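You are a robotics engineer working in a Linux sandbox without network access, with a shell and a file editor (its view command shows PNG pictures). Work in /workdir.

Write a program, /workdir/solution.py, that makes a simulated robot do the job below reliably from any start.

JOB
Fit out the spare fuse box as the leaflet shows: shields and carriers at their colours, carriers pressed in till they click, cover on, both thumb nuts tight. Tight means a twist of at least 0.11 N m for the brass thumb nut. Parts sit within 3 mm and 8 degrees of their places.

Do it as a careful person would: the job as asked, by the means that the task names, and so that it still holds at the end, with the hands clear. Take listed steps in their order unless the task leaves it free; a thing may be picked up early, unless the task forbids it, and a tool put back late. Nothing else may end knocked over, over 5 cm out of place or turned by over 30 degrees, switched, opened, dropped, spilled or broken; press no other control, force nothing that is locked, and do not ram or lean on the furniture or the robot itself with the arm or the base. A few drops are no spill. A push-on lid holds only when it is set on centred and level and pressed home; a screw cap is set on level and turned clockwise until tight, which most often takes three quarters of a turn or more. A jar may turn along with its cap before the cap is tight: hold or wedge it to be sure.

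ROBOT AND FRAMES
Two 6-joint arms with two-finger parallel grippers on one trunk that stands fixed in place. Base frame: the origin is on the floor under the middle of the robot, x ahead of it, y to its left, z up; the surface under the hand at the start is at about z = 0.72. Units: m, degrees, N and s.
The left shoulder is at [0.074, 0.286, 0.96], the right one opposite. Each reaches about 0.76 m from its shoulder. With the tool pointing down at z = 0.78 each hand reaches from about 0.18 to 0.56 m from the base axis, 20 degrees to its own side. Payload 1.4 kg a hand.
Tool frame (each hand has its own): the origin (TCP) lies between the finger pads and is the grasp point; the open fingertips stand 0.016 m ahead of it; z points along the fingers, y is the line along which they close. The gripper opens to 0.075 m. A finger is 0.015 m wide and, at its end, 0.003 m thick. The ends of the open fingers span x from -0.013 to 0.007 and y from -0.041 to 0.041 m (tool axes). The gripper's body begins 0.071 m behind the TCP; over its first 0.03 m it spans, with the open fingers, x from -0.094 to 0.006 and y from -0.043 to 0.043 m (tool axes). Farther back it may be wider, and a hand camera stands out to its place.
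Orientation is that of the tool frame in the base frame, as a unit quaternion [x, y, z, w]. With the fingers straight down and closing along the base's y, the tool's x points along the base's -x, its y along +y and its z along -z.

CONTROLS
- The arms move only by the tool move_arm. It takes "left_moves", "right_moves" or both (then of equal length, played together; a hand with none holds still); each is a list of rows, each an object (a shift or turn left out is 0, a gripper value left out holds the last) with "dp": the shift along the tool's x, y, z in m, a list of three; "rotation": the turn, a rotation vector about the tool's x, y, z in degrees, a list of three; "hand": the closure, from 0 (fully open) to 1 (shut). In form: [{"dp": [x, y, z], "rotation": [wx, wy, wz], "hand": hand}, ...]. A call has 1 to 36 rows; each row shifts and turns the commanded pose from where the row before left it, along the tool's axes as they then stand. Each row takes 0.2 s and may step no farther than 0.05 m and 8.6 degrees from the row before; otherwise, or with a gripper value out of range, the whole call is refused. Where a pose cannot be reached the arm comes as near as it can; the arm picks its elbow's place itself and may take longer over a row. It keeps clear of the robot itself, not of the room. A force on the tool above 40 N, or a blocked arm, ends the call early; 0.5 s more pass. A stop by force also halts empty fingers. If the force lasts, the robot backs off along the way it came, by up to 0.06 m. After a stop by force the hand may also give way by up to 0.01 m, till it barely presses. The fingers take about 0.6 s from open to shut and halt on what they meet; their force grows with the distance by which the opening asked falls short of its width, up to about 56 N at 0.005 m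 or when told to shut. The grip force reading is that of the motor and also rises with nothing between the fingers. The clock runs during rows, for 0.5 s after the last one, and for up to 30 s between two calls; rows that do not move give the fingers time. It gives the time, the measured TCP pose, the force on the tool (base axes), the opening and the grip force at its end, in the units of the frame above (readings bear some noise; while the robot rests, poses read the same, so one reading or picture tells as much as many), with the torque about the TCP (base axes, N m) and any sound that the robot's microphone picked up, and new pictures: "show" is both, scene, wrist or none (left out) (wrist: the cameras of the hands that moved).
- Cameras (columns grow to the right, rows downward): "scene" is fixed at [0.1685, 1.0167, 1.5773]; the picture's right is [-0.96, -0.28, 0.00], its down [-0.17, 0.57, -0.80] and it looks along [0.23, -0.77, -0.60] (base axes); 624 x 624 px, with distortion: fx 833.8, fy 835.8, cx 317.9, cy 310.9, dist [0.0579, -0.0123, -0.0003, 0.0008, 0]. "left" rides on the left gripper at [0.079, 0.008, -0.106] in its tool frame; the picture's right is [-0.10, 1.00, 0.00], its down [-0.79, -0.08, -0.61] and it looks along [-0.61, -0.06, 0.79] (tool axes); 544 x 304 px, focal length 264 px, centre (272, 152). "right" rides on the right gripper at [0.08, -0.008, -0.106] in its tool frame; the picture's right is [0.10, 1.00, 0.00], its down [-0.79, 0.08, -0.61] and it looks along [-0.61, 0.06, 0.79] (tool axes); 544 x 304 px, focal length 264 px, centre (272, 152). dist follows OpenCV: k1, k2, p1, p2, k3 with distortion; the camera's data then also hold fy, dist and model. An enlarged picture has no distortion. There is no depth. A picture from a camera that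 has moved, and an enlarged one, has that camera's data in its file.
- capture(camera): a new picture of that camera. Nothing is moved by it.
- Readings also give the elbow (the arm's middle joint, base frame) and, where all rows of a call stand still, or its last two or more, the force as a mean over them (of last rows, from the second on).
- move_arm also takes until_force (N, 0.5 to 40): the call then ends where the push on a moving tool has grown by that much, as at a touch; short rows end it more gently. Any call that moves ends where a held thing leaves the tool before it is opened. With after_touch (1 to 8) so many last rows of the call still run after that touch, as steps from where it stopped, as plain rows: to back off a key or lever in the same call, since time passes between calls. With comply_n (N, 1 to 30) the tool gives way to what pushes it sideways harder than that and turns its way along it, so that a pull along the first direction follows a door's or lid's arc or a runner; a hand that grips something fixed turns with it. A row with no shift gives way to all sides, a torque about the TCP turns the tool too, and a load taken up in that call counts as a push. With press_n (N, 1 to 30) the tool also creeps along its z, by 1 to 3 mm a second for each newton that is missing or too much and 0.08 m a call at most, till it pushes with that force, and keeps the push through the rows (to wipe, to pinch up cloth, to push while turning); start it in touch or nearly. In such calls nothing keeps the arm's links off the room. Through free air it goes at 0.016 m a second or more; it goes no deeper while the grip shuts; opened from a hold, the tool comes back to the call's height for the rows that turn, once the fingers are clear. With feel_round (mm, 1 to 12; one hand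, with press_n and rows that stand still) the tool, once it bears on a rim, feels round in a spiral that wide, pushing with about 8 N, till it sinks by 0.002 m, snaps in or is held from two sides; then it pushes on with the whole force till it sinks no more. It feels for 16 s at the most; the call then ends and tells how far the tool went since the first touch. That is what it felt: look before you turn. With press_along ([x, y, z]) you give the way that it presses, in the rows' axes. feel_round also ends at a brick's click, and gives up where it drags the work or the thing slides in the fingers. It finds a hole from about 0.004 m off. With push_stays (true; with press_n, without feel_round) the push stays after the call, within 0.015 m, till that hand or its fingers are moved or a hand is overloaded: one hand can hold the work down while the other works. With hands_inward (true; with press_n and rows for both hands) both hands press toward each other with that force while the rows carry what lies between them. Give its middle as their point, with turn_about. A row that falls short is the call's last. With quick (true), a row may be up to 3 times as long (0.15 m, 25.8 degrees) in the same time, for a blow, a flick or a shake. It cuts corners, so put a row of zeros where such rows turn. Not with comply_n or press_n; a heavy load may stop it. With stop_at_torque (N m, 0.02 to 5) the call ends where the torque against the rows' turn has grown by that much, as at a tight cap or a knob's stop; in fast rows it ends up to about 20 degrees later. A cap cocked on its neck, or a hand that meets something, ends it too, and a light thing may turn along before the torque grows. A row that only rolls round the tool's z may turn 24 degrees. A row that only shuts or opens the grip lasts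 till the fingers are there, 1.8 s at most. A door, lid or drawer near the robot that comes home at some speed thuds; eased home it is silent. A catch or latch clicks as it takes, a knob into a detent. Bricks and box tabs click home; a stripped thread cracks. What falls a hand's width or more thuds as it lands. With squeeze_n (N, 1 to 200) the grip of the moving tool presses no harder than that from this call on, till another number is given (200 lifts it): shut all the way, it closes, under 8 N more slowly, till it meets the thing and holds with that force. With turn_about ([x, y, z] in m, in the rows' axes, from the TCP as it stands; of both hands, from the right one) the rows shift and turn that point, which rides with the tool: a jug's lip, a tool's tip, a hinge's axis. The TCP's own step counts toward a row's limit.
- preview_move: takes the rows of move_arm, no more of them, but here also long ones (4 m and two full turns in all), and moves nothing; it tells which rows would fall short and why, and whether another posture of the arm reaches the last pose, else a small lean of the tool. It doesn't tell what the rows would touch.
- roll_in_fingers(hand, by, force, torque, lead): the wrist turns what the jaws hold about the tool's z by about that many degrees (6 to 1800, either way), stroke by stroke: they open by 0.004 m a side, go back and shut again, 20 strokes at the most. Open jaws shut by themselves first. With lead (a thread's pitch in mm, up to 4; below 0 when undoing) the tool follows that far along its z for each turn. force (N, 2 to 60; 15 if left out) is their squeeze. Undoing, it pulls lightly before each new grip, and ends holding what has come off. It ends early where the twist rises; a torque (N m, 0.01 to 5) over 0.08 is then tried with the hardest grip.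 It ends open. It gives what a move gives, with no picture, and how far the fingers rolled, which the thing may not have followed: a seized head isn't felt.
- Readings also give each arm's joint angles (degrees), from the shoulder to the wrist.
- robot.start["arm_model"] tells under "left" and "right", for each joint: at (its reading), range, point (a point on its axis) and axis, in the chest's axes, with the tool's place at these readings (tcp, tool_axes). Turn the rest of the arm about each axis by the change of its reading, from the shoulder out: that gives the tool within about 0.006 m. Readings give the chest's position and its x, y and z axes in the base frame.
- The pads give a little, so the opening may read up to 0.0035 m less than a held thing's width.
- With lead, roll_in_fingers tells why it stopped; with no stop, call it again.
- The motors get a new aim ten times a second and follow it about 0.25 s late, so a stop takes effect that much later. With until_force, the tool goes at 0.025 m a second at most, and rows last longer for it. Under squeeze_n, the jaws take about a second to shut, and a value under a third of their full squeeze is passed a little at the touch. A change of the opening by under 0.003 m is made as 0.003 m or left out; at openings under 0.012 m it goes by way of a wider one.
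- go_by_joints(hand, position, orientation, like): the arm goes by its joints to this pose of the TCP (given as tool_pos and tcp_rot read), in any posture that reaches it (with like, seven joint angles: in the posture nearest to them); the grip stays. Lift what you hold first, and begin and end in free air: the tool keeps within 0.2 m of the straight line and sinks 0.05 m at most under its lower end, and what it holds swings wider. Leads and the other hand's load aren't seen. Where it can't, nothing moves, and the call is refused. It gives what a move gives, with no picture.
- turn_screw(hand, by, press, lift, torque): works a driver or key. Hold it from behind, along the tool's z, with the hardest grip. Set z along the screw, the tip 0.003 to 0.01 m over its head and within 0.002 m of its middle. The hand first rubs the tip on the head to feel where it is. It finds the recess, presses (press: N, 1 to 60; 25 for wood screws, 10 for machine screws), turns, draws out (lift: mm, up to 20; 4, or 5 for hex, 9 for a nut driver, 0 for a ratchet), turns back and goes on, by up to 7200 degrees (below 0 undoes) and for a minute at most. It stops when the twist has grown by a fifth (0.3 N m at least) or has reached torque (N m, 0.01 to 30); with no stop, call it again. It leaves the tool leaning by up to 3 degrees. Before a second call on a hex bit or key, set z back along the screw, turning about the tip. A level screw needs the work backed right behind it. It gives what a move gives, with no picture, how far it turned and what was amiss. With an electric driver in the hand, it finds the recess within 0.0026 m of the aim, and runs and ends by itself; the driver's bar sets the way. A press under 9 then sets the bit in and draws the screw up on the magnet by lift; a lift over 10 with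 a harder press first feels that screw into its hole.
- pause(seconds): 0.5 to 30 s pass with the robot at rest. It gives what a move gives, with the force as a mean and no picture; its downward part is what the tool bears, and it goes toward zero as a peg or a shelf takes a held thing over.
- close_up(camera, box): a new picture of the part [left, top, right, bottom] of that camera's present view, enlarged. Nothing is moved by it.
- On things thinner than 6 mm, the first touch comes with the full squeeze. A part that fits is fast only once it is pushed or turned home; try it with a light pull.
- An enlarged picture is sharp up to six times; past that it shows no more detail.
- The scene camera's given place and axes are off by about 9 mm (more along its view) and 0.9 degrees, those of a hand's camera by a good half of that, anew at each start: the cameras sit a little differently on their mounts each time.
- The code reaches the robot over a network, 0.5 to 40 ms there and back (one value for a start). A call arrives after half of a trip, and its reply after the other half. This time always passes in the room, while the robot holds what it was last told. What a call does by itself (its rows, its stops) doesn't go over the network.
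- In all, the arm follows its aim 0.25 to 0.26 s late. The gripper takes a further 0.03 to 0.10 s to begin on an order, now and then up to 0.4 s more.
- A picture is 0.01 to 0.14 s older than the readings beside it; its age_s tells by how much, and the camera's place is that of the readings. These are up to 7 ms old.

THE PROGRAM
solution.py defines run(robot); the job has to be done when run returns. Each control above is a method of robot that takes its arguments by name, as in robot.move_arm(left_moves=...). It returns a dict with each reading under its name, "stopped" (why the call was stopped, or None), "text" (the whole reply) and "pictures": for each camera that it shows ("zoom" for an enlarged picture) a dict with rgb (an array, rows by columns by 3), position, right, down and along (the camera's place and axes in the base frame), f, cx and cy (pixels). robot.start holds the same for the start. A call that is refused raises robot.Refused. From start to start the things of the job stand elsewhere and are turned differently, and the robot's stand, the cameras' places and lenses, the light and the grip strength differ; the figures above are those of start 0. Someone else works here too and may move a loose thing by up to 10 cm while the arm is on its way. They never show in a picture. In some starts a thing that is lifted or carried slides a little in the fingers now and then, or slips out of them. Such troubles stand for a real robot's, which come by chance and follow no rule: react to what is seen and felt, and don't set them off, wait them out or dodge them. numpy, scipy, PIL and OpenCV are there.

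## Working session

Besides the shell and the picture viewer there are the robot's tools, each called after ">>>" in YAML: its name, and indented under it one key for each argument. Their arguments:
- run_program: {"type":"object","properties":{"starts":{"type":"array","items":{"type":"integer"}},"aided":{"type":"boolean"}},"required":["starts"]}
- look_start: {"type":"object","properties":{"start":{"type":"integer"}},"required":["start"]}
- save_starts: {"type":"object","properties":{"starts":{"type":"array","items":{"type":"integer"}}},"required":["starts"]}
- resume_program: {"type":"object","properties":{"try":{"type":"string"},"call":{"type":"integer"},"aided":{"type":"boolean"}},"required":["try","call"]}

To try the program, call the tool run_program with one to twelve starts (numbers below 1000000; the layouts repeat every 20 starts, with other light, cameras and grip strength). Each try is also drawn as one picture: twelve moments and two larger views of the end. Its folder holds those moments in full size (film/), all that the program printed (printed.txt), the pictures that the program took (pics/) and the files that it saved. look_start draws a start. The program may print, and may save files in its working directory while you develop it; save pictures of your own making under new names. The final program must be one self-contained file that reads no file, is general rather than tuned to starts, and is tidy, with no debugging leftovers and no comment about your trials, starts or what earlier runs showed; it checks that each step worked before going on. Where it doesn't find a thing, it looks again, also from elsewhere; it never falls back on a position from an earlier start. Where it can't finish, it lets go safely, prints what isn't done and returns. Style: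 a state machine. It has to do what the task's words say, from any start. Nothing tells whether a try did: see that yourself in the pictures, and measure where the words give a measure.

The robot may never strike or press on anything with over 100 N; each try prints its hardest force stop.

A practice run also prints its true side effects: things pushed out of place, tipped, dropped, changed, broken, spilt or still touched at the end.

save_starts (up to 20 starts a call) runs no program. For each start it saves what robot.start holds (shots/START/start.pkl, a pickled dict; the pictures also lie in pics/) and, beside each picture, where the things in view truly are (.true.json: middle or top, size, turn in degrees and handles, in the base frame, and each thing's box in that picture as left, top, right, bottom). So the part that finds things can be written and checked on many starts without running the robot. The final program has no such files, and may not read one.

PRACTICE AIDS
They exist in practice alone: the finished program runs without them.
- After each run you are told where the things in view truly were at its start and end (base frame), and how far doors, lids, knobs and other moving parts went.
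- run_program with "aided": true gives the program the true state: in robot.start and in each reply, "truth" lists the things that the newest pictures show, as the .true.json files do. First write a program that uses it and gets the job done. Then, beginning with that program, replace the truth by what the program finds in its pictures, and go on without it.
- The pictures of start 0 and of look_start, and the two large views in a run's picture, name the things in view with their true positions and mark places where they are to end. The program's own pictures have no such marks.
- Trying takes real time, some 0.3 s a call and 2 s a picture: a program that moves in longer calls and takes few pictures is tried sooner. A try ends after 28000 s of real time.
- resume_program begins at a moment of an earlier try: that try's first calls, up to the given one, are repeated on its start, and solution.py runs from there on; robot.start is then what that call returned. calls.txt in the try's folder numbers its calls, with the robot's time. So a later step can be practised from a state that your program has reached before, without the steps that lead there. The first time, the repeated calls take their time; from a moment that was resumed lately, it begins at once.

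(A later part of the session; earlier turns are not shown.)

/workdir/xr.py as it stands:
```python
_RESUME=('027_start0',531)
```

>>> run_program:
  starts: [140,142,143,145,146,149,150,152,153,155,157,158]

```text
start 140: the program ran to its end; ended at 1293 s after 863 calls; force stops 0; side effects: none; picture: runs/041_start140/film.png
truly, at the start (base frame, m): six-way fuse base middle [0.458, -0.039, 0.755], turned -93.0 degrees; green fuse shield middle [0.462, 0.261, 0.73], turned -15.0 degrees; red fuse shield middle [0.384, 0.347, 0.73], turned -89.0 degrees; yellow fuse shield middle [0.473, 0.208, 0.73], turned -89.0 degrees; blue fuse shield middle [0.387, 0.207, 0.73], turned -89.0 degrees; white fuse shield middle [0.47, 0.348, 0.73], turned -89.0 degrees; white fuse shield middle [0.385, 0.277, 0.73], turned -89.0 degrees; fuse cover middle [0.565, 0.28, 0.75], turned -89.0 degrees; green fuse carrier middle [0.396, -0.405, 0.745], turned -90.0 degrees; red fuse carrier middle [0.482, -0.265, 0.745], turned -90.0 degrees; yellow fuse carrier middle [0.396, -0.265, 0.745], turned -90.0 degrees; blue fuse carrier middle [0.482, -0.335, 0.745], turned -90.0 degrees; white fuse carrier middle [0.396, -0.335, 0.745], turned -90.0 degrees; white fuse carrier middle [0.482, -0.405, 0.745], turned -90.0 degrees; brass thumb nut middle [0.539, -0.269, 0.73], turned -51.0 degrees; brass thumb nut middle [0.568, -0.375, 0.73], turned -90.0 degrees
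truly, at the end (base frame, m): six-way fuse base middle [0.459, -0.039, 0.755], turned -93.0 degrees; fuse cover middle [0.46, -0.014, 0.766], turned -93.0 degrees; brass thumb nut middle [0.455, -0.12, 0.787], turned -78.0 degrees; brass thumb nut middle [0.466, 0.092, 0.787], turned -105.0 degrees; fuse carrier tray middle [0.488, -0.335, 0.731], turned -90.0 degrees; fuse shield tray middle [0.477, 0.279, 0.728], turned -89.0 degrees
fit: test drop
the white shield has slipped out of the fingers
fit: test drop
the white shield has slipped out of the fingers
fit: test drop
the blue shield has slipped out of the fingers
fit: test drop
the red shield has slipped out of the fingers
check: the brass nut does not sit well

start 142: the program ran to its end; ended at 804 s after 363 calls; force stops 0; side effects: none; picture: runs/041_start142/film.png
truly, at the start (base frame, m): six-way fuse base middle [0.456, 0.014, 0.755], turned -85.0 degrees; green fuse shield middle [0.481, 0.337, 0.73], turned 57.0 degrees; red fuse shield middle [0.385, 0.405, 0.73], turned -94.0 degrees; yellow fuse shield middle [0.462, 0.26, 0.73], turned -94.0 degrees; blue fuse shield middle [0.376, 0.266, 0.73], turned -94.0 degrees; white fuse shield middle [0.471, 0.4, 0.73], turned -94.0 degrees; white fuse shield middle [0.381, 0.335, 0.73], turned -94.0 degrees; fuse cover middle [0.56, 0.324, 0.75], turned -94.0 degrees; green fuse carrier middle [0.396, -0.355, 0.745], turned -90.0 degrees; red fuse carrier middle [0.482, -0.215, 0.745], turned -90.0 degrees; yellow fuse carrier middle [0.396, -0.215, 0.745], turned -90.0 degrees; blue fuse carrier middle [0.482, -0.285, 0.745], turned -90.0 degrees; white fuse carrier middle [0.396, -0.285, 0.745], turned -90.0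 degrees; white fuse carrier middle [0.482, -0.355, 0.745], turned -90.0 degrees; brass thumb nut middle [0.55, -0.248, 0.73], turned 46.0 degrees; brass thumb nut middle [0.568, -0.302, 0.73], turned -123.0 degrees
truly, at the end (base frame, m): six-way fuse base middle [0.456, 0.014, 0.755], turned -85.0 degrees; green fuse shield middle [0.447, 0.118, 0.746], turned 95.0 degrees; red fuse shield middle [0.45, 0.087, 0.746], turned -86.0 degrees; yellow fuse shield middle [0.453, 0.054, 0.746], turned 95.0 degrees; blue fuse shield middle [0.455, 0.023, 0.746], turned 94.0 degrees; white fuse shield middle [0.458, -0.009, 0.746], turned -85.0 degrees; white fuse shield middle [0.46, -0.04, 0.746], turned -85.0 degrees; fuse cover middle [0.56, 0.324, 0.75], turned -94.0 degrees; green fuse carrier middle [0.349, 0.041, 0.742], turned 143.0 degrees; red fuse carrier middle [0.482, -0.215, 0.745], turned -90.0 degrees; yellow fuse carrier middle [0.396, -0.215, 0.745], turned -90.0 degrees; blue fuse carrier middle [0.482, -0.285, 0.745], turned -90.0 degrees; white fuse carrier middle [0.396, -0.285, 0.745], turned -90.0 degrees; white fuse carrier middle [0.482, -0.355, 0.745], turned -90.0 degrees; brass thumb nut middle [0.55, -0.248, 0.73], turned 46.0 degrees; brass thumb nut middle [0.568, -0.302, 0.73], turned -123.0 degrees
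fit: test drop
the green carrier has slipped out of the fingers
no part is seen for the green carrier in way 6
not done: the green carrier in way 6
not done: the red carrier in way 5
not done: the yellow carrier in way 4
not done: the blue carrier in way 3
not done: the white carrier in way 2
not done: the white carrier in way 1
not done: the cream cover
not done: the brass nut
not done: the brass nut

start 143: the program ran to its end; ended at 1100 s after 620 calls; force stops 0; side effects: none; picture: runs/041_start143/film.png
truly, at the start (base frame, m): six-way fuse base middle [0.448, 0.018, 0.755], turned -79.0 degrees; green fuse shield middle [0.459, 0.331, 0.73], turned -93.0 degrees; red fuse shield middle [0.378, 0.406, 0.73], turned -93.0 degrees; yellow fuse shield middle [0.455, 0.261, 0.73], turned -93.0 degrees; blue fuse shield middle [0.369, 0.266, 0.73], turned -93.0 degrees; white fuse shield middle [0.463, 0.401, 0.73], turned -93.0 degrees; white fuse shield middle [0.373, 0.336, 0.73], turned -93.0 degrees; fuse cover middle [0.553, 0.325, 0.75], turned -93.0 degrees; green fuse carrier middle [0.396, -0.355, 0.745], turned -90.0 degrees; red fuse carrier middle [0.482, -0.215, 0.745], turned -90.0 degrees; yellow fuse carrier middle [0.396, -0.215, 0.745], turned -90.0 degrees; blue fuse carrier middle [0.482, -0.285, 0.745], turned -90.0 degrees; white fuse carrier middle [0.396, -0.285, 0.745], turned -90.0 degrees; white fuse carrier middle [0.482, -0.355, 0.745], turned -90.0 degrees; brass thumb nut middle [0.574, -0.216, 0.73], turned 23.0 degrees; brass thumb nut middle [0.568, -0.325, 0.73], turned -90.0 degrees
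truly, at the end (base frame, m): six-way fuse base middle [0.45, 0.019, 0.755], turned -79.0 degrees; green fuse shield middle [0.431, 0.122, 0.746], turned -79.0 degrees; red fuse shield middle [0.437, 0.091, 0.746], turned -79.0 degrees; yellow fuse shield middle [0.443, 0.06, 0.746], turned 101.0 degrees; blue fuse shield middle [0.448, 0.027, 0.746], turned -79.0 degrees; white fuse shield middle [0.46, -0.036, 0.746], turned -79.0 degrees; white fuse shield middle [0.454, -0.004, 0.746], turned -80.0 degrees; fuse cover middle [0.449, 0.192, 0.753], turned -14.0 degrees; green fuse carrier middle [0.431, 0.121, 0.754], turned 101.0 degrees; red fuse carrier middle [0.436, 0.09, 0.754], turned -79.0 degrees; yellow fuse carrier middle [0.442, 0.059, 0.754], turned -80.0 degrees; blue fuse carrier middle [0.448, 0.027, 0.754], turned -80.0 degrees; white fuse carrier middle [0.454, -0.004, 0.754], turned -80.0 degrees; white fuse carrier middle [0.46, -0.037, 0.754], turned 100.0 degrees; brass thumb nut middle [0.574, -0.216, 0.73], turned 23.0 degrees; brass thumb nut middle [0.568, -0.325, 0.73], turned -90.0 degrees
fit: test drop
the white carrier has slipped out of the fingers
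fit: test drop
the white carrier has slipped out of the fingers
fit: test drop
the cream cover has slipped out of the fingers
no part is seen for the cream cover
not done: the cream cover
not done: the brass nut
not done: the brass nut

start 145: the program ran to its end; ended at 786 s after 340 calls; force stops 0; side effects: none; picture: runs/041_start145/film.png
truly, at the start (base frame, m): six-way fuse base middle [0.447, 0.013, 0.755], turned -74.0 degrees; green fuse shield middle [0.509, 0.365, 0.73], turned 97.0 degrees; red fuse shield middle [0.408, 0.416, 0.73], turned -94.0 degrees; yellow fuse shield middle [0.483, 0.27, 0.73], turned -94.0 degrees; blue fuse shield middle [0.398, 0.276, 0.73], turned -94.0 degrees; white fuse shield middle [0.494, 0.41, 0.73], turned -94.0 degrees; white fuse shield middle [0.403, 0.346, 0.73], turned -94.0 degrees; fuse cover middle [0.582, 0.333, 0.75], turned -94.0 degrees; green fuse carrier middle [0.396, -0.355, 0.745], turned -90.0 degrees; red fuse carrier middle [0.482, -0.215, 0.745], turned -90.0 degrees; yellow fuse carrier middle [0.396, -0.215, 0.745], turned -90.0 degrees; blue fuse carrier middle [0.482, -0.285, 0.745], turned -90.0 degrees; white fuse carrier middle [0.396, -0.285, 0.745], turned -90.0 degrees; white fuse carrier middle [0.482, -0.355, 0.745], turned -90.0 degrees; brass thumb nut middle [0.568, -0.245, 0.73], turned -90.0 degrees; brass thumb nut middle [0.568, -0.325, 0.73], turned -90.0 degrees
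truly, at the end (base frame, m): six-way fuse base middle [0.447, 0.013, 0.755], turned -74.0 degrees; green fuse shield middle [0.418, 0.114, 0.746], turned 106.0 degrees; red fuse shield middle [0.427, 0.084, 0.746], turned -74.0 degrees; yellow fuse shield middle [0.435, 0.052, 0.746], turned 106.0 degrees; blue fuse shield middle [0.445, 0.022, 0.746], turned -74.0 degrees; white fuse shield middle [0.454, -0.009, 0.746], turned -74.0 degrees; white fuse shield middle [0.462, -0.039, 0.746], turned -74.0 degrees; fuse cover middle [0.582, 0.333, 0.75], turned -94.0 degrees; green fuse carrier middle [0.508, 0.082, 0.749], turned 138.0 degrees; red fuse carrier middle [0.482, -0.215, 0.745], turned -90.0 degrees; yellow fuse carrier middle [0.396, -0.215, 0.745], turned -90.0 degrees; blue fuse carrier middle [0.482, -0.285, 0.745], turned -90.0 degrees; white fuse carrier middle [0.396, -0.285, 0.745], turned -90.0 degrees; white fuse carrier middle [0.482, -0.355, 0.745], turned -90.0 degrees; brass thumb nut middle [0.568, -0.245, 0.73], turned -90.0 degrees; brass thumb nut middle [0.568, -0.325, 0.73], turned -90.0 degrees
fit: test drop
the green carrier has slipped out of the fingers
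no part is seen for the green carrier in way 6
not done: the green carrier in way 6
not done: the red carrier in way 5
not done: the yellow carrier in way 4
not done: the blue carrier in way 3
not done: the white carrier in way 2
not done: the white carrier in way 1
not done: the cream cover
not done: the brass nut
not done: the brass nut

start 146: the program ran to its end; ended at 1113 s after 521 calls; force stops 0; side effects: none; picture: runs/041_start146/film.png
truly, at the start (base frame, m): six-way fuse base middle [0.467, 0.015, 0.755], turned -84.0 degrees; green fuse shield middle [0.478, 0.332, 0.73], turned -93.0 degrees; red fuse shield middle [0.396, 0.406, 0.73], turned -93.0 degrees; yellow fuse shield middle [0.474, 0.262, 0.73], turned -93.0 degrees; blue fuse shield middle [0.388, 0.267, 0.73], turned -93.0 degrees; white fuse shield middle [0.482, 0.402, 0.73], turned -93.0 degrees; white fuse shield middle [0.392, 0.337, 0.73], turned -93.0 degrees; fuse cover middle [0.572, 0.327, 0.75], turned -93.0 degrees; green fuse carrier middle [0.404, -0.362, 0.745], turned -87.0 degrees; red fuse carrier middle [0.483, -0.217, 0.745], turned -87.0 degrees; yellow fuse carrier middle [0.397, -0.222, 0.745], turned -87.0 degrees; blue fuse carrier middle [0.532, -0.303, 0.734], turned 4.0 degrees; white fuse carrier middle [0.4, -0.292, 0.745], turned -87.0 degrees; white fuse carrier middle [0.49, -0.357, 0.745], turned -87.0 degrees; brass thumb nut middle [0.561, -0.208, 0.73], turned -37.0 degrees; brass thumb nut middle [0.574, -0.323, 0.73], turned -87.0 degrees
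truly, at the end (base frame, m): six-way fuse base middle [0.469, 0.015, 0.755], turned -84.0 degrees; green fuse shield middle [0.458, 0.12, 0.746], turned -84.0 degrees; red fuse shield middle [0.461, 0.088, 0.746], turned -84.0 degrees; yellow fuse shield middle [0.465, 0.056, 0.746], turned 96.0 degrees; blue fuse shield middle [0.467, 0.024, 0.746], turned -85.0 degrees; white fuse shield middle [0.471, -0.007, 0.746], turned -84.0 degrees; white fuse shield middle [0.474, -0.04, 0.746], turned -84.0 degrees; fuse cover middle [0.572, 0.327, 0.75], turned -93.0 degrees; green fuse carrier middle [0.458, 0.119, 0.754], turned -84.0 degrees; red fuse carrier middle [0.461, 0.088, 0.754], turned -84.0 degrees; yellow fuse carrier middle [0.465, 0.055, 0.754], turned -84.0 degrees; blue fuse carrier middle [0.445, -0.314, 0.753], turned 38.0 degrees; white fuse carrier middle [0.4, -0.287, 0.745], turned -79.0 degrees; white fuse carrier middle [0.49, -0.357, 0.745], turned -87.0 degrees; brass thumb nut middle [0.561, -0.208, 0.73], turned -37.0 degrees; brass thumb nut middle [0.574, -0.323, 0.73], turned -87.0 degrees
fit: the red carrier does not go into its shield
fit: test drop
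the blue carrier has slipped out of the fingers
no part is seen for the blue carrier in way 3
not done: the blue carrier in way 3
not done: the white carrier in way 2
not done: the white carrier in way 1
not done: the cream cover
not done: the brass nut
not done: the brass nut

start 149: the program ran to its end; ended at 1283 s after 766 calls; force stops 0; side effects: none; picture: runs/041_start149/film.png
truly, at the start (base frame, m): six-way fuse base middle [0.446, 0.061, 0.755], turned -78.0 degrees; green fuse shield middle [0.481, 0.387, 0.73], turned -91.0 degrees; red fuse shield middle [0.396, 0.459, 0.73], turned -91.0 degrees; yellow fuse shield middle [0.479, 0.317, 0.73], turned -91.0 degrees; blue fuse shield middle [0.393, 0.319, 0.73], turned -91.0 degrees; white fuse shield middle [0.482, 0.457, 0.73], turned -91.0 degrees; white fuse shield middle [0.395, 0.389, 0.73], turned -91.0 degrees; fuse cover middle [0.575, 0.385, 0.75], turned -91.0 degrees; green fuse carrier middle [0.396, -0.305, 0.745], turned -90.0 degrees; red fuse carrier middle [0.482, -0.165, 0.745], turned -90.0 degrees; yellow fuse carrier middle [0.396, -0.165, 0.745], turned -90.0 degrees; blue fuse carrier middle [0.482, -0.235, 0.745], turned -90.0 degrees; white fuse carrier middle [0.396, -0.235, 0.745], turned -90.0 degrees; white fuse carrier middle [0.482, -0.305, 0.745], turned -90.0 degrees; brass thumb nut middle [0.568, -0.195, 0.73], turned -90.0 degrees; brass thumb nut middle [0.568, -0.275, 0.73], turned -90.0 degrees
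truly, at the end (base frame, m): six-way fuse base middle [0.447, 0.061, 0.755], turned -78.0 degrees; green fuse shield middle [0.426, 0.164, 0.746], turned -78.0 degrees; red fuse shield middle [0.432, 0.133, 0.746], turned -78.0 degrees; yellow fuse shield middle [0.439, 0.101, 0.746], turned -78.0 degrees; blue fuse shield middle [0.446, 0.07, 0.746], turned -78.0 degrees; white fuse shield middle [0.451, 0.039, 0.746], turned -78.0 degrees; fuse cover middle [0.575, 0.385, 0.75], turned -91.0 degrees; green fuse carrier middle [0.426, 0.163, 0.754], turned -78.0 degrees; red fuse carrier middle [0.432, 0.133, 0.755], turned -78.0 degrees; yellow fuse carrier middle [0.439, 0.1, 0.754], turned -79.0 degrees; blue fuse carrier middle [0.445, 0.07, 0.754], turned -78.0 degrees; white fuse carrier middle [0.342, 0.006, 0.73], turned -3.0 degrees; white fuse carrier middle [0.448, 0.036, 0.762], turned 154.0 degrees; brass thumb nut middle [0.569, -0.195, 0.73], turned -90.0 degrees; brass thumb nut middle [0.568, -0.275, 0.73], turned -90.0 degrees; fuse shield tray middle [0.487, 0.387, 0.728], turned -91.0 degrees
check: the white shield in way 1 does not sit well
fit: the green carrier does not go into its shield
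fit: test drop
the white carrier has slipped out of the fingers
fit: test drop
the white carrier has slipped out of the fingers
fit: the rack is not clearly seen
fit: the rack is not clearly seen
pick: the fingers do not get down to the white carrier
pick: the fingers do not get down to the white carrier
pick: the fingers do not get down to the white carrier
pick: the fingers do not get down to the white carrier
search: row 4 steps farther than a row can; nothing moved
recover: row 1 steps farther than a row can; nothing moved
pick: the fingers do not get down to the white carrier
not done: the white carrier in way 2
not done: the white carrier in way 1
not done: the cream cover
not done: the brass nut
not done: the brass nut

start 150: the program ran to its end; ended at 1576 s after 1010 calls; force stops 0; side effects: none; picture: runs/041_start150/film.png
truly, at the start (base frame, m): six-way fuse base middle [0.49, -0.031, 0.755], turned -87.0 degrees; green fuse shield middle [0.451, 0.281, 0.73], turned -176.0 degrees; red fuse shield middle [0.387, 0.352, 0.73], turned -88.0 degrees; yellow fuse shield middle [0.478, 0.215, 0.73], turned -88.0 degrees; blue fuse shield middle [0.392, 0.212, 0.73], turned -88.0 degrees; white fuse shield middle [0.473, 0.355, 0.73], turned -88.0 degrees; white fuse shield middle [0.389, 0.282, 0.73], turned -88.0 degrees; fuse cover middle [0.569, 0.289, 0.75], turned -88.0 degrees; green fuse carrier middle [0.396, -0.405, 0.745], turned -90.0 degrees; red fuse carrier middle [0.482, -0.265, 0.745], turned -90.0 degrees; yellow fuse carrier middle [0.396, -0.265, 0.745], turned -90.0 degrees; blue fuse carrier middle [0.533, -0.313, 0.734], turned -171.0 degrees; white fuse carrier middle [0.396, -0.335, 0.745], turned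 -90.0 degrees; white fuse carrier middle [0.482, -0.405, 0.745], turned -90.0 degrees; brass thumb nut middle [0.573, -0.266, 0.73], turned 0.0 degrees; brass thumb nut middle [0.568, -0.375, 0.73], turned -90.0 degrees
truly, at the end (base frame, m): six-way fuse base middle [0.488, -0.031, 0.755], turned -86.0 degrees; fuse cover middle [0.487, -0.007, 0.766], turned -86.0 degrees; brass thumb nut middle [0.479, 0.1, 0.787], turned -32.0 degrees; brass thumb nut middle [0.494, -0.112, 0.787], turned -63.0 degrees; fuse carrier tray middle [0.488, -0.335, 0.731], turned -90.0 degrees; fuse shield tray middle [0.481, 0.285, 0.728], turned -88.0 degrees
fit: test drop
the white shield has slipped out of the fingers
fit: test drop
the white shield has slipped out of the fingers
pick: the fingers do not get down to the white shield
fit: test drop
the blue shield has slipped out of the fingers
fit: test drop
the red shield has slipped out of the fingers
fit: test drop
the yellow shield has slipped out of the fingers
fit: the rack is not clearly seen
pick: the fingers missed the brass nut

start 152: the program ran to its end; ended at 889 s after 425 calls; force stops 0; side effects: none; picture: runs/041_start152/film.png
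truly, at the start (base frame, m): six-way fuse base middle [0.479, 0.119, 0.755], turned -88.0 degrees; green fuse shield middle [0.465, 0.425, 0.73], turned -89.0 degrees; red fuse shield middle [0.378, 0.493, 0.73], turned -89.0 degrees; yellow fuse shield middle [0.467, 0.355, 0.73], turned -89.0 degrees; blue fuse shield middle [0.381, 0.353, 0.73], turned -89.0 degrees; white fuse shield middle [0.464, 0.495, 0.73], turned -89.0 degrees; white fuse shield middle [0.379, 0.423, 0.73], turned -89.0 degrees; fuse cover middle [0.559, 0.426, 0.75], turned -89.0 degrees; green fuse carrier middle [0.4, -0.25, 0.745], turned -88.0 degrees; red fuse carrier middle [0.482, -0.107, 0.745], turned -88.0 degrees; yellow fuse carrier middle [0.396, -0.11, 0.745], turned -88.0 degrees; blue fuse carrier middle [0.513, -0.186, 0.745], turned -83.0 degrees; white fuse carrier middle [0.398, -0.18, 0.745], turned -88.0 degrees; white fuse carrier middle [0.486, -0.247, 0.745], turned -88.0 degrees; brass thumb nut middle [0.569, -0.134, 0.73], turned -88.0 degrees; brass thumb nut middle [0.571, -0.214, 0.73], turned -88.0 degrees
truly, at the end (base frame, m): six-way fuse base middle [0.479, 0.12, 0.755], turned -88.0 degrees; green fuse shield middle [0.477, 0.225, 0.746], turned -88.0 degrees; red fuse shield middle [0.477, 0.193, 0.746], turned -88.0 degrees; yellow fuse shield middle [0.478, 0.16, 0.746], turned 92.0 degrees; blue fuse shield middle [0.479, 0.128, 0.746], turned -88.0 degrees; white fuse shield middle [0.481, 0.065, 0.746], turned -88.0 degrees; white fuse shield middle [0.48, 0.096, 0.746], turned -88.0 degrees; fuse cover middle [0.559, 0.426, 0.75], turned -89.0 degrees; green fuse carrier middle [0.476, 0.225, 0.755], turned -88.0 degrees; red fuse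 carrier middle [0.496, -0.054, 0.741], turned -135.0 degrees; yellow fuse carrier middle [0.396, -0.11, 0.745], turned -88.0 degrees; blue fuse carrier middle [0.513, -0.186, 0.745], turned -83.0 degrees; white fuse carrier middle [0.398, -0.18, 0.745], turned -88.0 degrees; white fuse carrier middle [0.486, -0.247, 0.745], turned -88.0 degrees; brass thumb nut middle [0.569, -0.134, 0.73], turned -88.0 degrees; brass thumb nut middle [0.572, -0.214, 0.73], turned -88.0 degrees
fit: test drop
the red carrier has slipped out of the fingers
choose: no arm can bring a part for the red carrier in way 5
choose: no arm can bring a part for the red carrier in way 5
choose: no arm can bring a part for the red carrier in way 5
choose: no arm can bring a part for the red carrier in way 5
choose: no arm can bring a part for the red carrier in way 5
choose: no arm can bring a part for the red carrier in way 5
choose: no arm can bring a part for the red carrier in way 5
no part is seen for the red carrier in way 5
not done: the red carrier in way 5
not done: the yellow carrier in way 4
not done: the blue carrier in way 3
not done: the white carrier in way 2
not done: the white carrier in way 1
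not done: the cream cover
not done: the brass nut
not done: the brass nut

start 153: the program ran to its end; ended at 1349 s after 811 calls; force stops 0; side effects: none; picture: runs/041_start153/film.png
truly, at the start (base frame, m): six-way fuse base middle [0.482, 0.12, 0.755], turned -88.0 degrees; green fuse shield middle [0.501, 0.41, 0.73], turned -62.0 degrees; red fuse shield middle [0.406, 0.49, 0.73], turned -89.0 degrees; yellow fuse shield middle [0.495, 0.351, 0.73], turned -89.0 degrees; blue fuse shield middle [0.409, 0.35, 0.73], turned -89.0 degrees; white fuse shield middle [0.492, 0.491, 0.73], turned -89.0 degrees; white fuse shield middle [0.408, 0.42, 0.73], turned -89.0 degrees; fuse cover middle [0.588, 0.423, 0.75], turned -89.0 degrees; green fuse carrier middle [0.396, -0.255, 0.745], turned -90.0 degrees; red fuse carrier middle [0.482, -0.115, 0.745], turned -90.0 degrees; yellow fuse carrier middle [0.396, -0.115, 0.745], turned -90.0 degrees; blue fuse carrier middle [0.528, -0.184, 0.734], turned 179.0 degrees; white fuse carrier middle [0.396, -0.185, 0.745], turned -90.0 degrees; white fuse carrier middle [0.482, -0.255, 0.745], turned -90.0 degrees; brass thumb nut middle [0.545, -0.122, 0.73], turned -81.0 degrees; brass thumb nut middle [0.568, -0.225, 0.73], turned -90.0 degrees
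truly, at the end (base frame, m): six-way fuse base middle [0.483, 0.12, 0.755], turned -88.0 degrees; red fuse shield middle [0.481, 0.193, 0.746], turned -88.0 degrees; yellow fuse shield middle [0.482, 0.161, 0.746], turned -88.0 degrees; blue fuse shield middle [0.483, 0.129, 0.746], turned -88.0 degrees; white fuse shield middle [0.485, 0.096, 0.746], turned -88.0 degrees; white fuse shield middle [0.486, 0.066, 0.746], turned -88.0 degrees; fuse cover middle [0.609, 0.224, 0.748], turned -68.0 degrees; green fuse carrier middle [0.479, 0.225, 0.754], turned 93.0 degrees; red fuse carrier middle [0.481, 0.194, 0.754], turned -88.0 degrees; yellow fuse carrier middle [0.482, 0.162, 0.754], turned -88.0 degrees; blue fuse carrier middle [0.483, 0.13, 0.754], turned -88.0 degrees; white fuse carrier middle [0.486, 0.066, 0.755], turned -89.0 degrees; white fuse carrier middle [0.485, 0.096, 0.755], turned -88.0 degrees; brass thumb nut middle [0.545, -0.122, 0.73], turned -81.0 degrees; brass thumb nut middle [0.568, -0.225, 0.73], turned -90.0 degrees; fuse shield tray middle [0.5, 0.422, 0.728], turned -89.0 degrees
fit: stopped in row 21 (left hand): the held thing left the tool; the commanded pose is now the measured one
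the white shield has slipped out of the fingers
fit: test drop
the green carrier has slipped out of the fingers
fit: the white carrier is not seen in the fingers
fit: the white carrier is not seen in the fingers
fit: test drop
the cream cover has slipped out of the fingers
no part is seen for the cream cover
not done: the cream cover
not done: the brass nut
not done: the brass nut

start 155: the program ran to its end; ended at 1621 s after 863 calls; force stops 0; side effects: none; picture: runs/041_start155/film.png
truly, at the start (base frame, m): six-way fuse base middle [0.449, 0.123, 0.755], turned -86.0 degrees; green fuse shield middle [0.491, 0.41, 0.73], turned -87.0 degrees; red fuse shield middle [0.393, 0.497, 0.73], turned -83.0 degrees; yellow fuse shield middle [0.496, 0.369, 0.73], turned -83.0 degrees; blue fuse shield middle [0.411, 0.358, 0.73], turned -83.0 degrees; white fuse shield middle [0.479, 0.508, 0.73], turned -83.0 degrees; white fuse shield middle [0.402, 0.428, 0.73], turned -83.0 degrees; fuse cover middle [0.581, 0.45, 0.75], turned -83.0 degrees; green fuse carrier middle [0.396, -0.255, 0.745], turned -90.0 degrees; red fuse carrier middle [0.482, -0.115, 0.745], turned -90.0 degrees; yellow fuse carrier middle [0.396, -0.115, 0.745], turned -90.0 degrees; blue fuse carrier middle [0.482, -0.185, 0.745], turned -90.0 degrees; white fuse carrier middle [0.396, -0.185, 0.745], turned -90.0 degrees; white fuse carrier middle [0.482, -0.255, 0.745], turned -90.0 degrees; brass thumb nut middle [0.568, -0.145, 0.73], turned -90.0 degrees; brass thumb nut middle [0.568, -0.225, 0.73], turned -90.0 degrees
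truly, at the end (base frame, m): six-way fuse base middle [0.451, 0.123, 0.755], turned -85.0 degrees; red fuse shield middle [0.445, 0.197, 0.746], turned 95.0 degrees; yellow fuse shield middle [0.447, 0.164, 0.746], turned 95.0 degrees; blue fuse shield middle [0.45, 0.132, 0.746], turned -85.0 degrees; white fuse shield middle [0.452, 0.1, 0.746], turned -86.0 degrees; white fuse shield middle [0.455, 0.068, 0.746], turned -85.0 degrees; fuse cover middle [0.481, 0.313, 0.768], turned -78.0 degrees; green fuse carrier middle [0.442, 0.228, 0.755], turned -85.0 degrees; red fuse carrier middle [0.445, 0.197, 0.755], turned -85.0 degrees; yellow fuse carrier middle [0.447, 0.164, 0.754], turned -85.0 degrees; blue fuse carrier middle [0.45, 0.131, 0.754], turned -86.0 degrees; white fuse carrier middle [0.453, 0.1, 0.754], turned -85.0 degrees; white fuse carrier middle [0.455, 0.067, 0.754], turned 94.0 degrees; brass thumb nut middle [0.568, -0.145, 0.73], turned -90.0 degrees; brass thumb nut middle [0.568, -0.225, 0.73], turned -90.0 degrees; fuse shield tray middle [0.493, 0.439, 0.728], turned -83.0 degrees
fit: test drop
the white shield has slipped out of the fingers
fit: test drop
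the white shield has slipped out of the fingers
fit: test drop
the blue shield has slipped out of the fingers
fit: test drop
the green shield has slipped out of the fingers
fit: test drop
the red shield has slipped out of the fingers
fit: test drop
the yellow shield has slipped out of the fingers
choose: no arm can bring a part for the yellow shield in way 4
pick: the fingers do not get down to the yellow shield
fit: test drop
the cream cover has slipped out of the fingers
choose: no arm can bring a part for the cream cover
choose: no arm can bring a part for the cream cover
no part is seen for the cream cover
not done: the cream cover
not done: the brass nut
not done: the brass nut

start 157: the program ran to its end; ended at 837 s after 382 calls; force stops 0; side effects: none; picture: runs/041_start157/film.png
truly, at the start (base frame, m): six-way fuse base middle [0.47, 0.007, 0.755], turned -95.0 degrees; green fuse shield middle [0.487, 0.349, 0.73], turned -60.0 degrees; red fuse shield middle [0.411, 0.409, 0.73], turned -93.0 degrees; yellow fuse shield middle [0.49, 0.265, 0.73], turned -93.0 degrees; blue fuse shield middle [0.404, 0.269, 0.73], turned -93.0 degrees; white fuse shield middle [0.497, 0.404, 0.73], turned -93.0 degrees; white fuse shield middle [0.408, 0.339, 0.73], turned -93.0 degrees; fuse cover middle [0.587, 0.33, 0.75], turned -93.0 degrees; green fuse carrier middle [0.396, -0.355, 0.745], turned -90.0 degrees; red fuse carrier middle [0.482, -0.215, 0.745], turned -90.0 degrees; yellow fuse carrier middle [0.396, -0.215, 0.745], turned -90.0 degrees; blue fuse carrier middle [0.482, -0.285, 0.745], turned -90.0 degrees; white fuse carrier middle [0.396, -0.285, 0.745], turned -90.0 degrees; white fuse carrier middle [0.482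, -0.355, 0.745], turned -90.0 degrees; brass thumb nut middle [0.562, -0.221, 0.73], turned 167.0 degrees; brass thumb nut middle [0.568, -0.325, 0.73], turned -90.0 degrees
truly, at the end (base frame, m): six-way fuse base middle [0.47, 0.007, 0.755], turned -95.0 degrees; green fuse shield middle [0.478, 0.112, 0.746], turned -95.0 degrees; red fuse shield middle [0.475, 0.08, 0.746], turned -95.0 degrees; yellow fuse shield middle [0.473, 0.048, 0.746], turned 85.0 degrees; blue fuse shield middle [0.471, 0.017, 0.746], turned -95.0 degrees; white fuse shield middle [0.468, -0.015, 0.746], turned -95.0 degrees; white fuse shield middle [0.465, -0.048, 0.746], turned -95.0 degrees; fuse cover middle [0.587, 0.33, 0.75], turned -93.0 degrees; green fuse carrier middle [0.44, -0.345, 0.746], turned -91.0 degrees; red fuse carrier middle [0.482, -0.215, 0.745], turned -90.0 degrees; yellow fuse carrier middle [0.396, -0.215, 0.745], turned -90.0 degrees; blue fuse carrier middle [0.482, -0.285, 0.745], turned -90.0 degrees; white fuse carrier middle [0.396, -0.285, 0.745], turned -90.0 degrees; white fuse carrier middle [0.482, -0.355, 0.745], turned -88.0 degrees; brass thumb nut middle [0.562, -0.221, 0.73], turned 167.0 degrees; brass thumb nut middle [0.568, -0.325, 0.73], turned -90.0 degrees
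fit: stopped in row 6 (left hand): the held thing left the tool; the commanded pose is now the measured one
the green shield has slipped out of the fingers
fit: test drop
the green carrier has slipped out of the fingers
choose: no arm can bring a part for the green carrier in way 6
no part is seen for the green carrier in way 6
not done: the green carrier in way 6
not done: the red carrier in way 5
not done: the yellow carrier in way 4
not done: the blue carrier in way 3
not done: the white carrier in way 2
not done: the white carrier in way 1
not done: the cream cover
not done: the brass nut
not done: the brass nut

start 158: the program ran to its end; ended at 717 s after 358 calls; force stops 0; side effects: none; picture: runs/041_start158/film.png
truly, at the start (base frame, m): six-way fuse base middle [0.458, 0.058, 0.755], turned -94.0 degrees; green fuse shield middle [0.47, 0.385, 0.73], turned -89.0 degrees; red fuse shield middle [0.383, 0.453, 0.73], turned -89.0 degrees; yellow fuse shield middle [0.471, 0.315, 0.73], turned -89.0 degrees; blue fuse shield middle [0.385, 0.313, 0.73], turned -89.0 degrees; white fuse shield middle [0.469, 0.455, 0.73], turned -89.0 degrees; white fuse shield middle [0.384, 0.383, 0.73], turned -89.0 degrees; fuse cover middle [0.564, 0.386, 0.75], turned -89.0 degrees; green fuse carrier middle [0.396, -0.305, 0.745], turned -90.0 degrees; red fuse carrier middle [0.482, -0.165, 0.745], turned -90.0 degrees; yellow fuse carrier middle [0.396, -0.165, 0.745], turned -90.0 degrees; blue fuse carrier middle [0.482, -0.235, 0.745], turned -90.0 degrees; white fuse carrier middle [0.396, -0.235, 0.745], turned -90.0 degrees; white fuse carrier middle [0.482, -0.305, 0.745], turned -90.0 degrees; brass thumb nut middle [0.56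, -0.218, 0.73], turned -45.0 degrees; brass thumb nut middle [0.568, -0.275, 0.73], turned -90.0 degrees
truly, at the end (base frame, m): six-way fuse base middle [0.458, 0.058, 0.755], turned -94.0 degrees; green fuse shield middle [0.465, 0.162, 0.746], turned -94.0 degrees; red fuse shield middle [0.463, 0.13, 0.746], turned -94.0 degrees; yellow fuse shield middle [0.461, 0.098, 0.746], turned 87.0 degrees; blue fuse shield middle [0.459, 0.067, 0.746], turned -94.0 degrees; white fuse shield middle [0.457, 0.035, 0.746], turned -94.0 degrees; white fuse shield middle [0.455, 0.003, 0.746], turned -94.0 degrees; fuse cover middle [0.564, 0.386, 0.75], turned -89.0 degrees; green fuse carrier middle [0.438, -0.209, 0.734], turned -15.0 degrees; red fuse carrier middle [0.483, -0.165, 0.745], turned -89.0 degrees; yellow fuse carrier middle [0.395, -0.164, 0.745], turned -89.0 degrees; blue fuse carrier middle [0.482, -0.235, 0.745], turned -90.0 degrees; white fuse carrier middle [0.396, -0.235, 0.745], turned -90.0 degrees; white fuse carrier middle [0.482, -0.305, 0.745], turned -90.0 degrees; brass thumb nut middle [0.56, -0.218, 0.73], turned -45.0 degrees; brass thumb nut middle [0.568, -0.275, 0.73], turned -90.0 degrees
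fit: test drop
the green carrier has slipped out of the fingers
choose: no arm can bring a part for the green carrier in way 6
no part is seen for the green carrier in way 6
not done: the green carrier in way 6
not done: the red carrier in way 5
not done: the yellow carrier in way 4
not done: the blue carrier in way 3
not done: the white carrier in way 2
not done: the white carrier in way 1
not done: the cream cover
not done: the brass nut
not done: the brass nut
```

```bash
cd /workdir && ls && wc -l src/* && cat build.py x_drop.py devhooks.py rs.sh lg.sh
```

```text
__pycache__
ba.py
build.py
cams.pkl
dev.py
devhooks.py
dims.py
dims2.py
e1.py
ed.py
fing.py
fing2.py
fing3.py
kin.pkl
kin1.py
kin2.py
lagrows.pkl
lg.sh
lib0.py
lint.py
mont.py
o1.txt
o2.txt
pics
rs.sh
runs
shots
show.py
solution.py
src
src_039
src_040
src_old
start0
t.py
t1.py
t_b.py
t_cols.py
t_find.py
t_h.py
t_lag.py
t_lag2.py
t_m.py
t_m2.py
t_mov.py
t_o.py
t_plan.py
t_rack.py
t_s.py
t_stat.py
v
x1.py
x2.py
x3.py
x_drop.py
xr.py
  108 src/a_geom.py
  120 src/b_edges.py
  144 src/c_view.py
  189 src/d_shapes.py
  361 src/e_arm.py
  242 src/f_find.py
  103 src/g_plan.py
  229 src/h_world.py
  370 src/i_skills.py
  282 src/j_job.py
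 2148 total
import sys
from dev import source
s=source()
for f in sys.argv[1:]: s+='\n\n'+open(f).read()
compile(s,'solution.py','exec'); open('/workdir/solution.py','w').write(s)

_D = dict(armed=False, n={})
def _prep(job):
    seed = int(job.left.wide.rgb.astype(np.int64).sum())
    _D['rng'] = np.random.default_rng(seed)
    _D['kinds'] = [{SHIELD: (0.8, 1), COVER: (0.7, 1)}, {CARRIER: (0.6, 1)}, {NUT: (0.7, 3), COVER: (0.6, 2), CARRIER: (0.15, 1)}][seed % 3]
    P('drop kinds', [k.name for k in _D['kinds']])
_travel = Arm.travel
def _travel2(self, goal):
    if self.held and self.held.kind in _D['kinds'] and norm((goal - self.tool)[:2, 3]) > 0.05:
        p, most = _D['kinds'][self.held.kind]; key = str(self.held)
        if _D['n'].get(key, 0) < most * (2 if key in ('brass nut', 'white shield', 'white carrier') else 1) and _D['rng'].random() < p:
            _D['n'][key] = _D['n'].get(key, 0) + 1; _D['armed'] = True
    _travel(self, goal)
Arm.travel = _travel2
_play = Arm.play
def _play2(self, rows, **o):
    if _D['armed']:
        _D['armed'] = False
        k = int(_D['rng'].integers(3, max(len(rows) - 4, 4)))
        rows = [dict(r) for r in rows[:k + 2]]; rows[k]['hand'] = float(np.clip(1 - (self.gap + 0.008) / OPEN, 0, 1))
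        _play(self, rows, **o); self.lose_step()
        P('!! DROP', self.held, self.tool[:3, 3])
        raise Setback('test drop')
    _play(self, rows, **o)
Arm.play = _play2


import pickle as _pk, time as _time
np.set_printoptions(precision=2, suppress=True, linewidth=220)
_out = open('log.txt', 'w'); _LOG = []
def P(*a): print(*a, file=_out, flush=True)
_look = Arm.look
def _look2(self, around=None, zoom=2):
    v = _look(self, around, zoom); v.n = len(_LOG)
    _LOG.append(dict(side=self.side, pic=dict(rgb=v.rgb, f=v.f, cx=v.cx + .5, cy=v.cy + .5), camera=self.camera, mount=self.mount, gap=self.gap, q=self.q, zoom=around is not None, truth=self.reply.get('truth')))
    return v
Arm.look = _look2
_cal = Arm.calibrate
def _cal2(self, base, fit):
    e = untwist(inv(base) @ self.camera @ fit.T) / spread(1, 1); _cal(self, base, fit)
    if len(self.sightings) < 8 or np.abs(e[:3]).max() > 3: P(' cal', self.side[0], f'{fit.score:.2f}', 'innov', e, 'off', self.offsets, self.stand[:2] * 1000)
Arm.calibrate = _cal2
_MOV = []
_led = Arm.led
def _led2(self, path): self._p = np.array(path)[1:]; return _led(self, path)
Arm.led = _led2
_move = Arm.move
def _move2(self, *g, **k):
    q0, a0 = self.q.copy(), self.aim.copy(); _move(self, *g, **k)
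    _MOV.append(dict(side=self.side, q0=q0, a0=a0, path=self._p, aim=self.aim.copy(), q=self.q.copy(), k=k, J=self.forward(self.q)[1]))
Arm.move = _move2
def _dump(): _pk.dump(_LOG, open('log.pkl', 'wb')); _pk.dump(_MOV, open('mov.pkl', 'wb'))

class _Proxy:
    def __init__(self, robot, n): self._r, self.n, self.start, self.Refused = robot, n, robot.start, robot.Refused
    def __getattr__(self, k):
        f = getattr(self._r, k)
        def g(**kw):
            self.n += 1; return f(**kw)
        return g
def _pickler(f, robot):
    class K(_pk.Pickler):
        def persistent_id(self, o):
            if o is robot: return 'robot'
            if isinstance(o, Kind): return o.name.upper()
            if isinstance(o, type) and globals().get(o.__name__) is o: return o.__name__
    return K(f)
def _save(job):
    r = job.left.robot
    for a in job.arms: a.wide.blurs = {}
    job.__dict__.pop('prepare', None)
    with open(f'st{r.n}.pkl', 'wb') as f: _pickler(f, r).dump(job)
    P('@ call', r.n)
_choose = Job.choose
def choose(self): _save(self); return _choose(self)
Job.choose = choose
_RESUME = None
def run(robot):
    if _RESUME:
        r = _Proxy(robot, _RESUME[1])
        class U(_pk.Unpickler):
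            def persistent_load(self, k): return r if k == 'robot' else globals()[k]
        job = U(open('/workdir/runs/%s/st%d.pkl' % _RESUME, 'rb')).load()
        job.prepare = job.choose
    else:
        job = Job(_Proxy(robot, 0))
    try: _prep(job); job.run()
    finally: _dump()
def _prep(job): pass
#!/bin/bash
# rs.sh RUN CALL [extra files]: build for resuming
echo "_RESUME=('$1',$2)" > xr.py; r=$1; shift; shift; python3 build.py devhooks.py xr.py "$@"
#!/bin/bash
grep -v -e ' cal ' -e '^\[' -e '   see' -e '   base 0.[78]. 1' -e '   gap' -e '   off' -e '^#' runs/$1*/log.txt | awk '!/ held/ || !/held 0.[78]. \[ ?-?0\.[0-9 ]* +-?0\.[0-9 ]* +-?0\./' | cut -c1-${2:-170}
```

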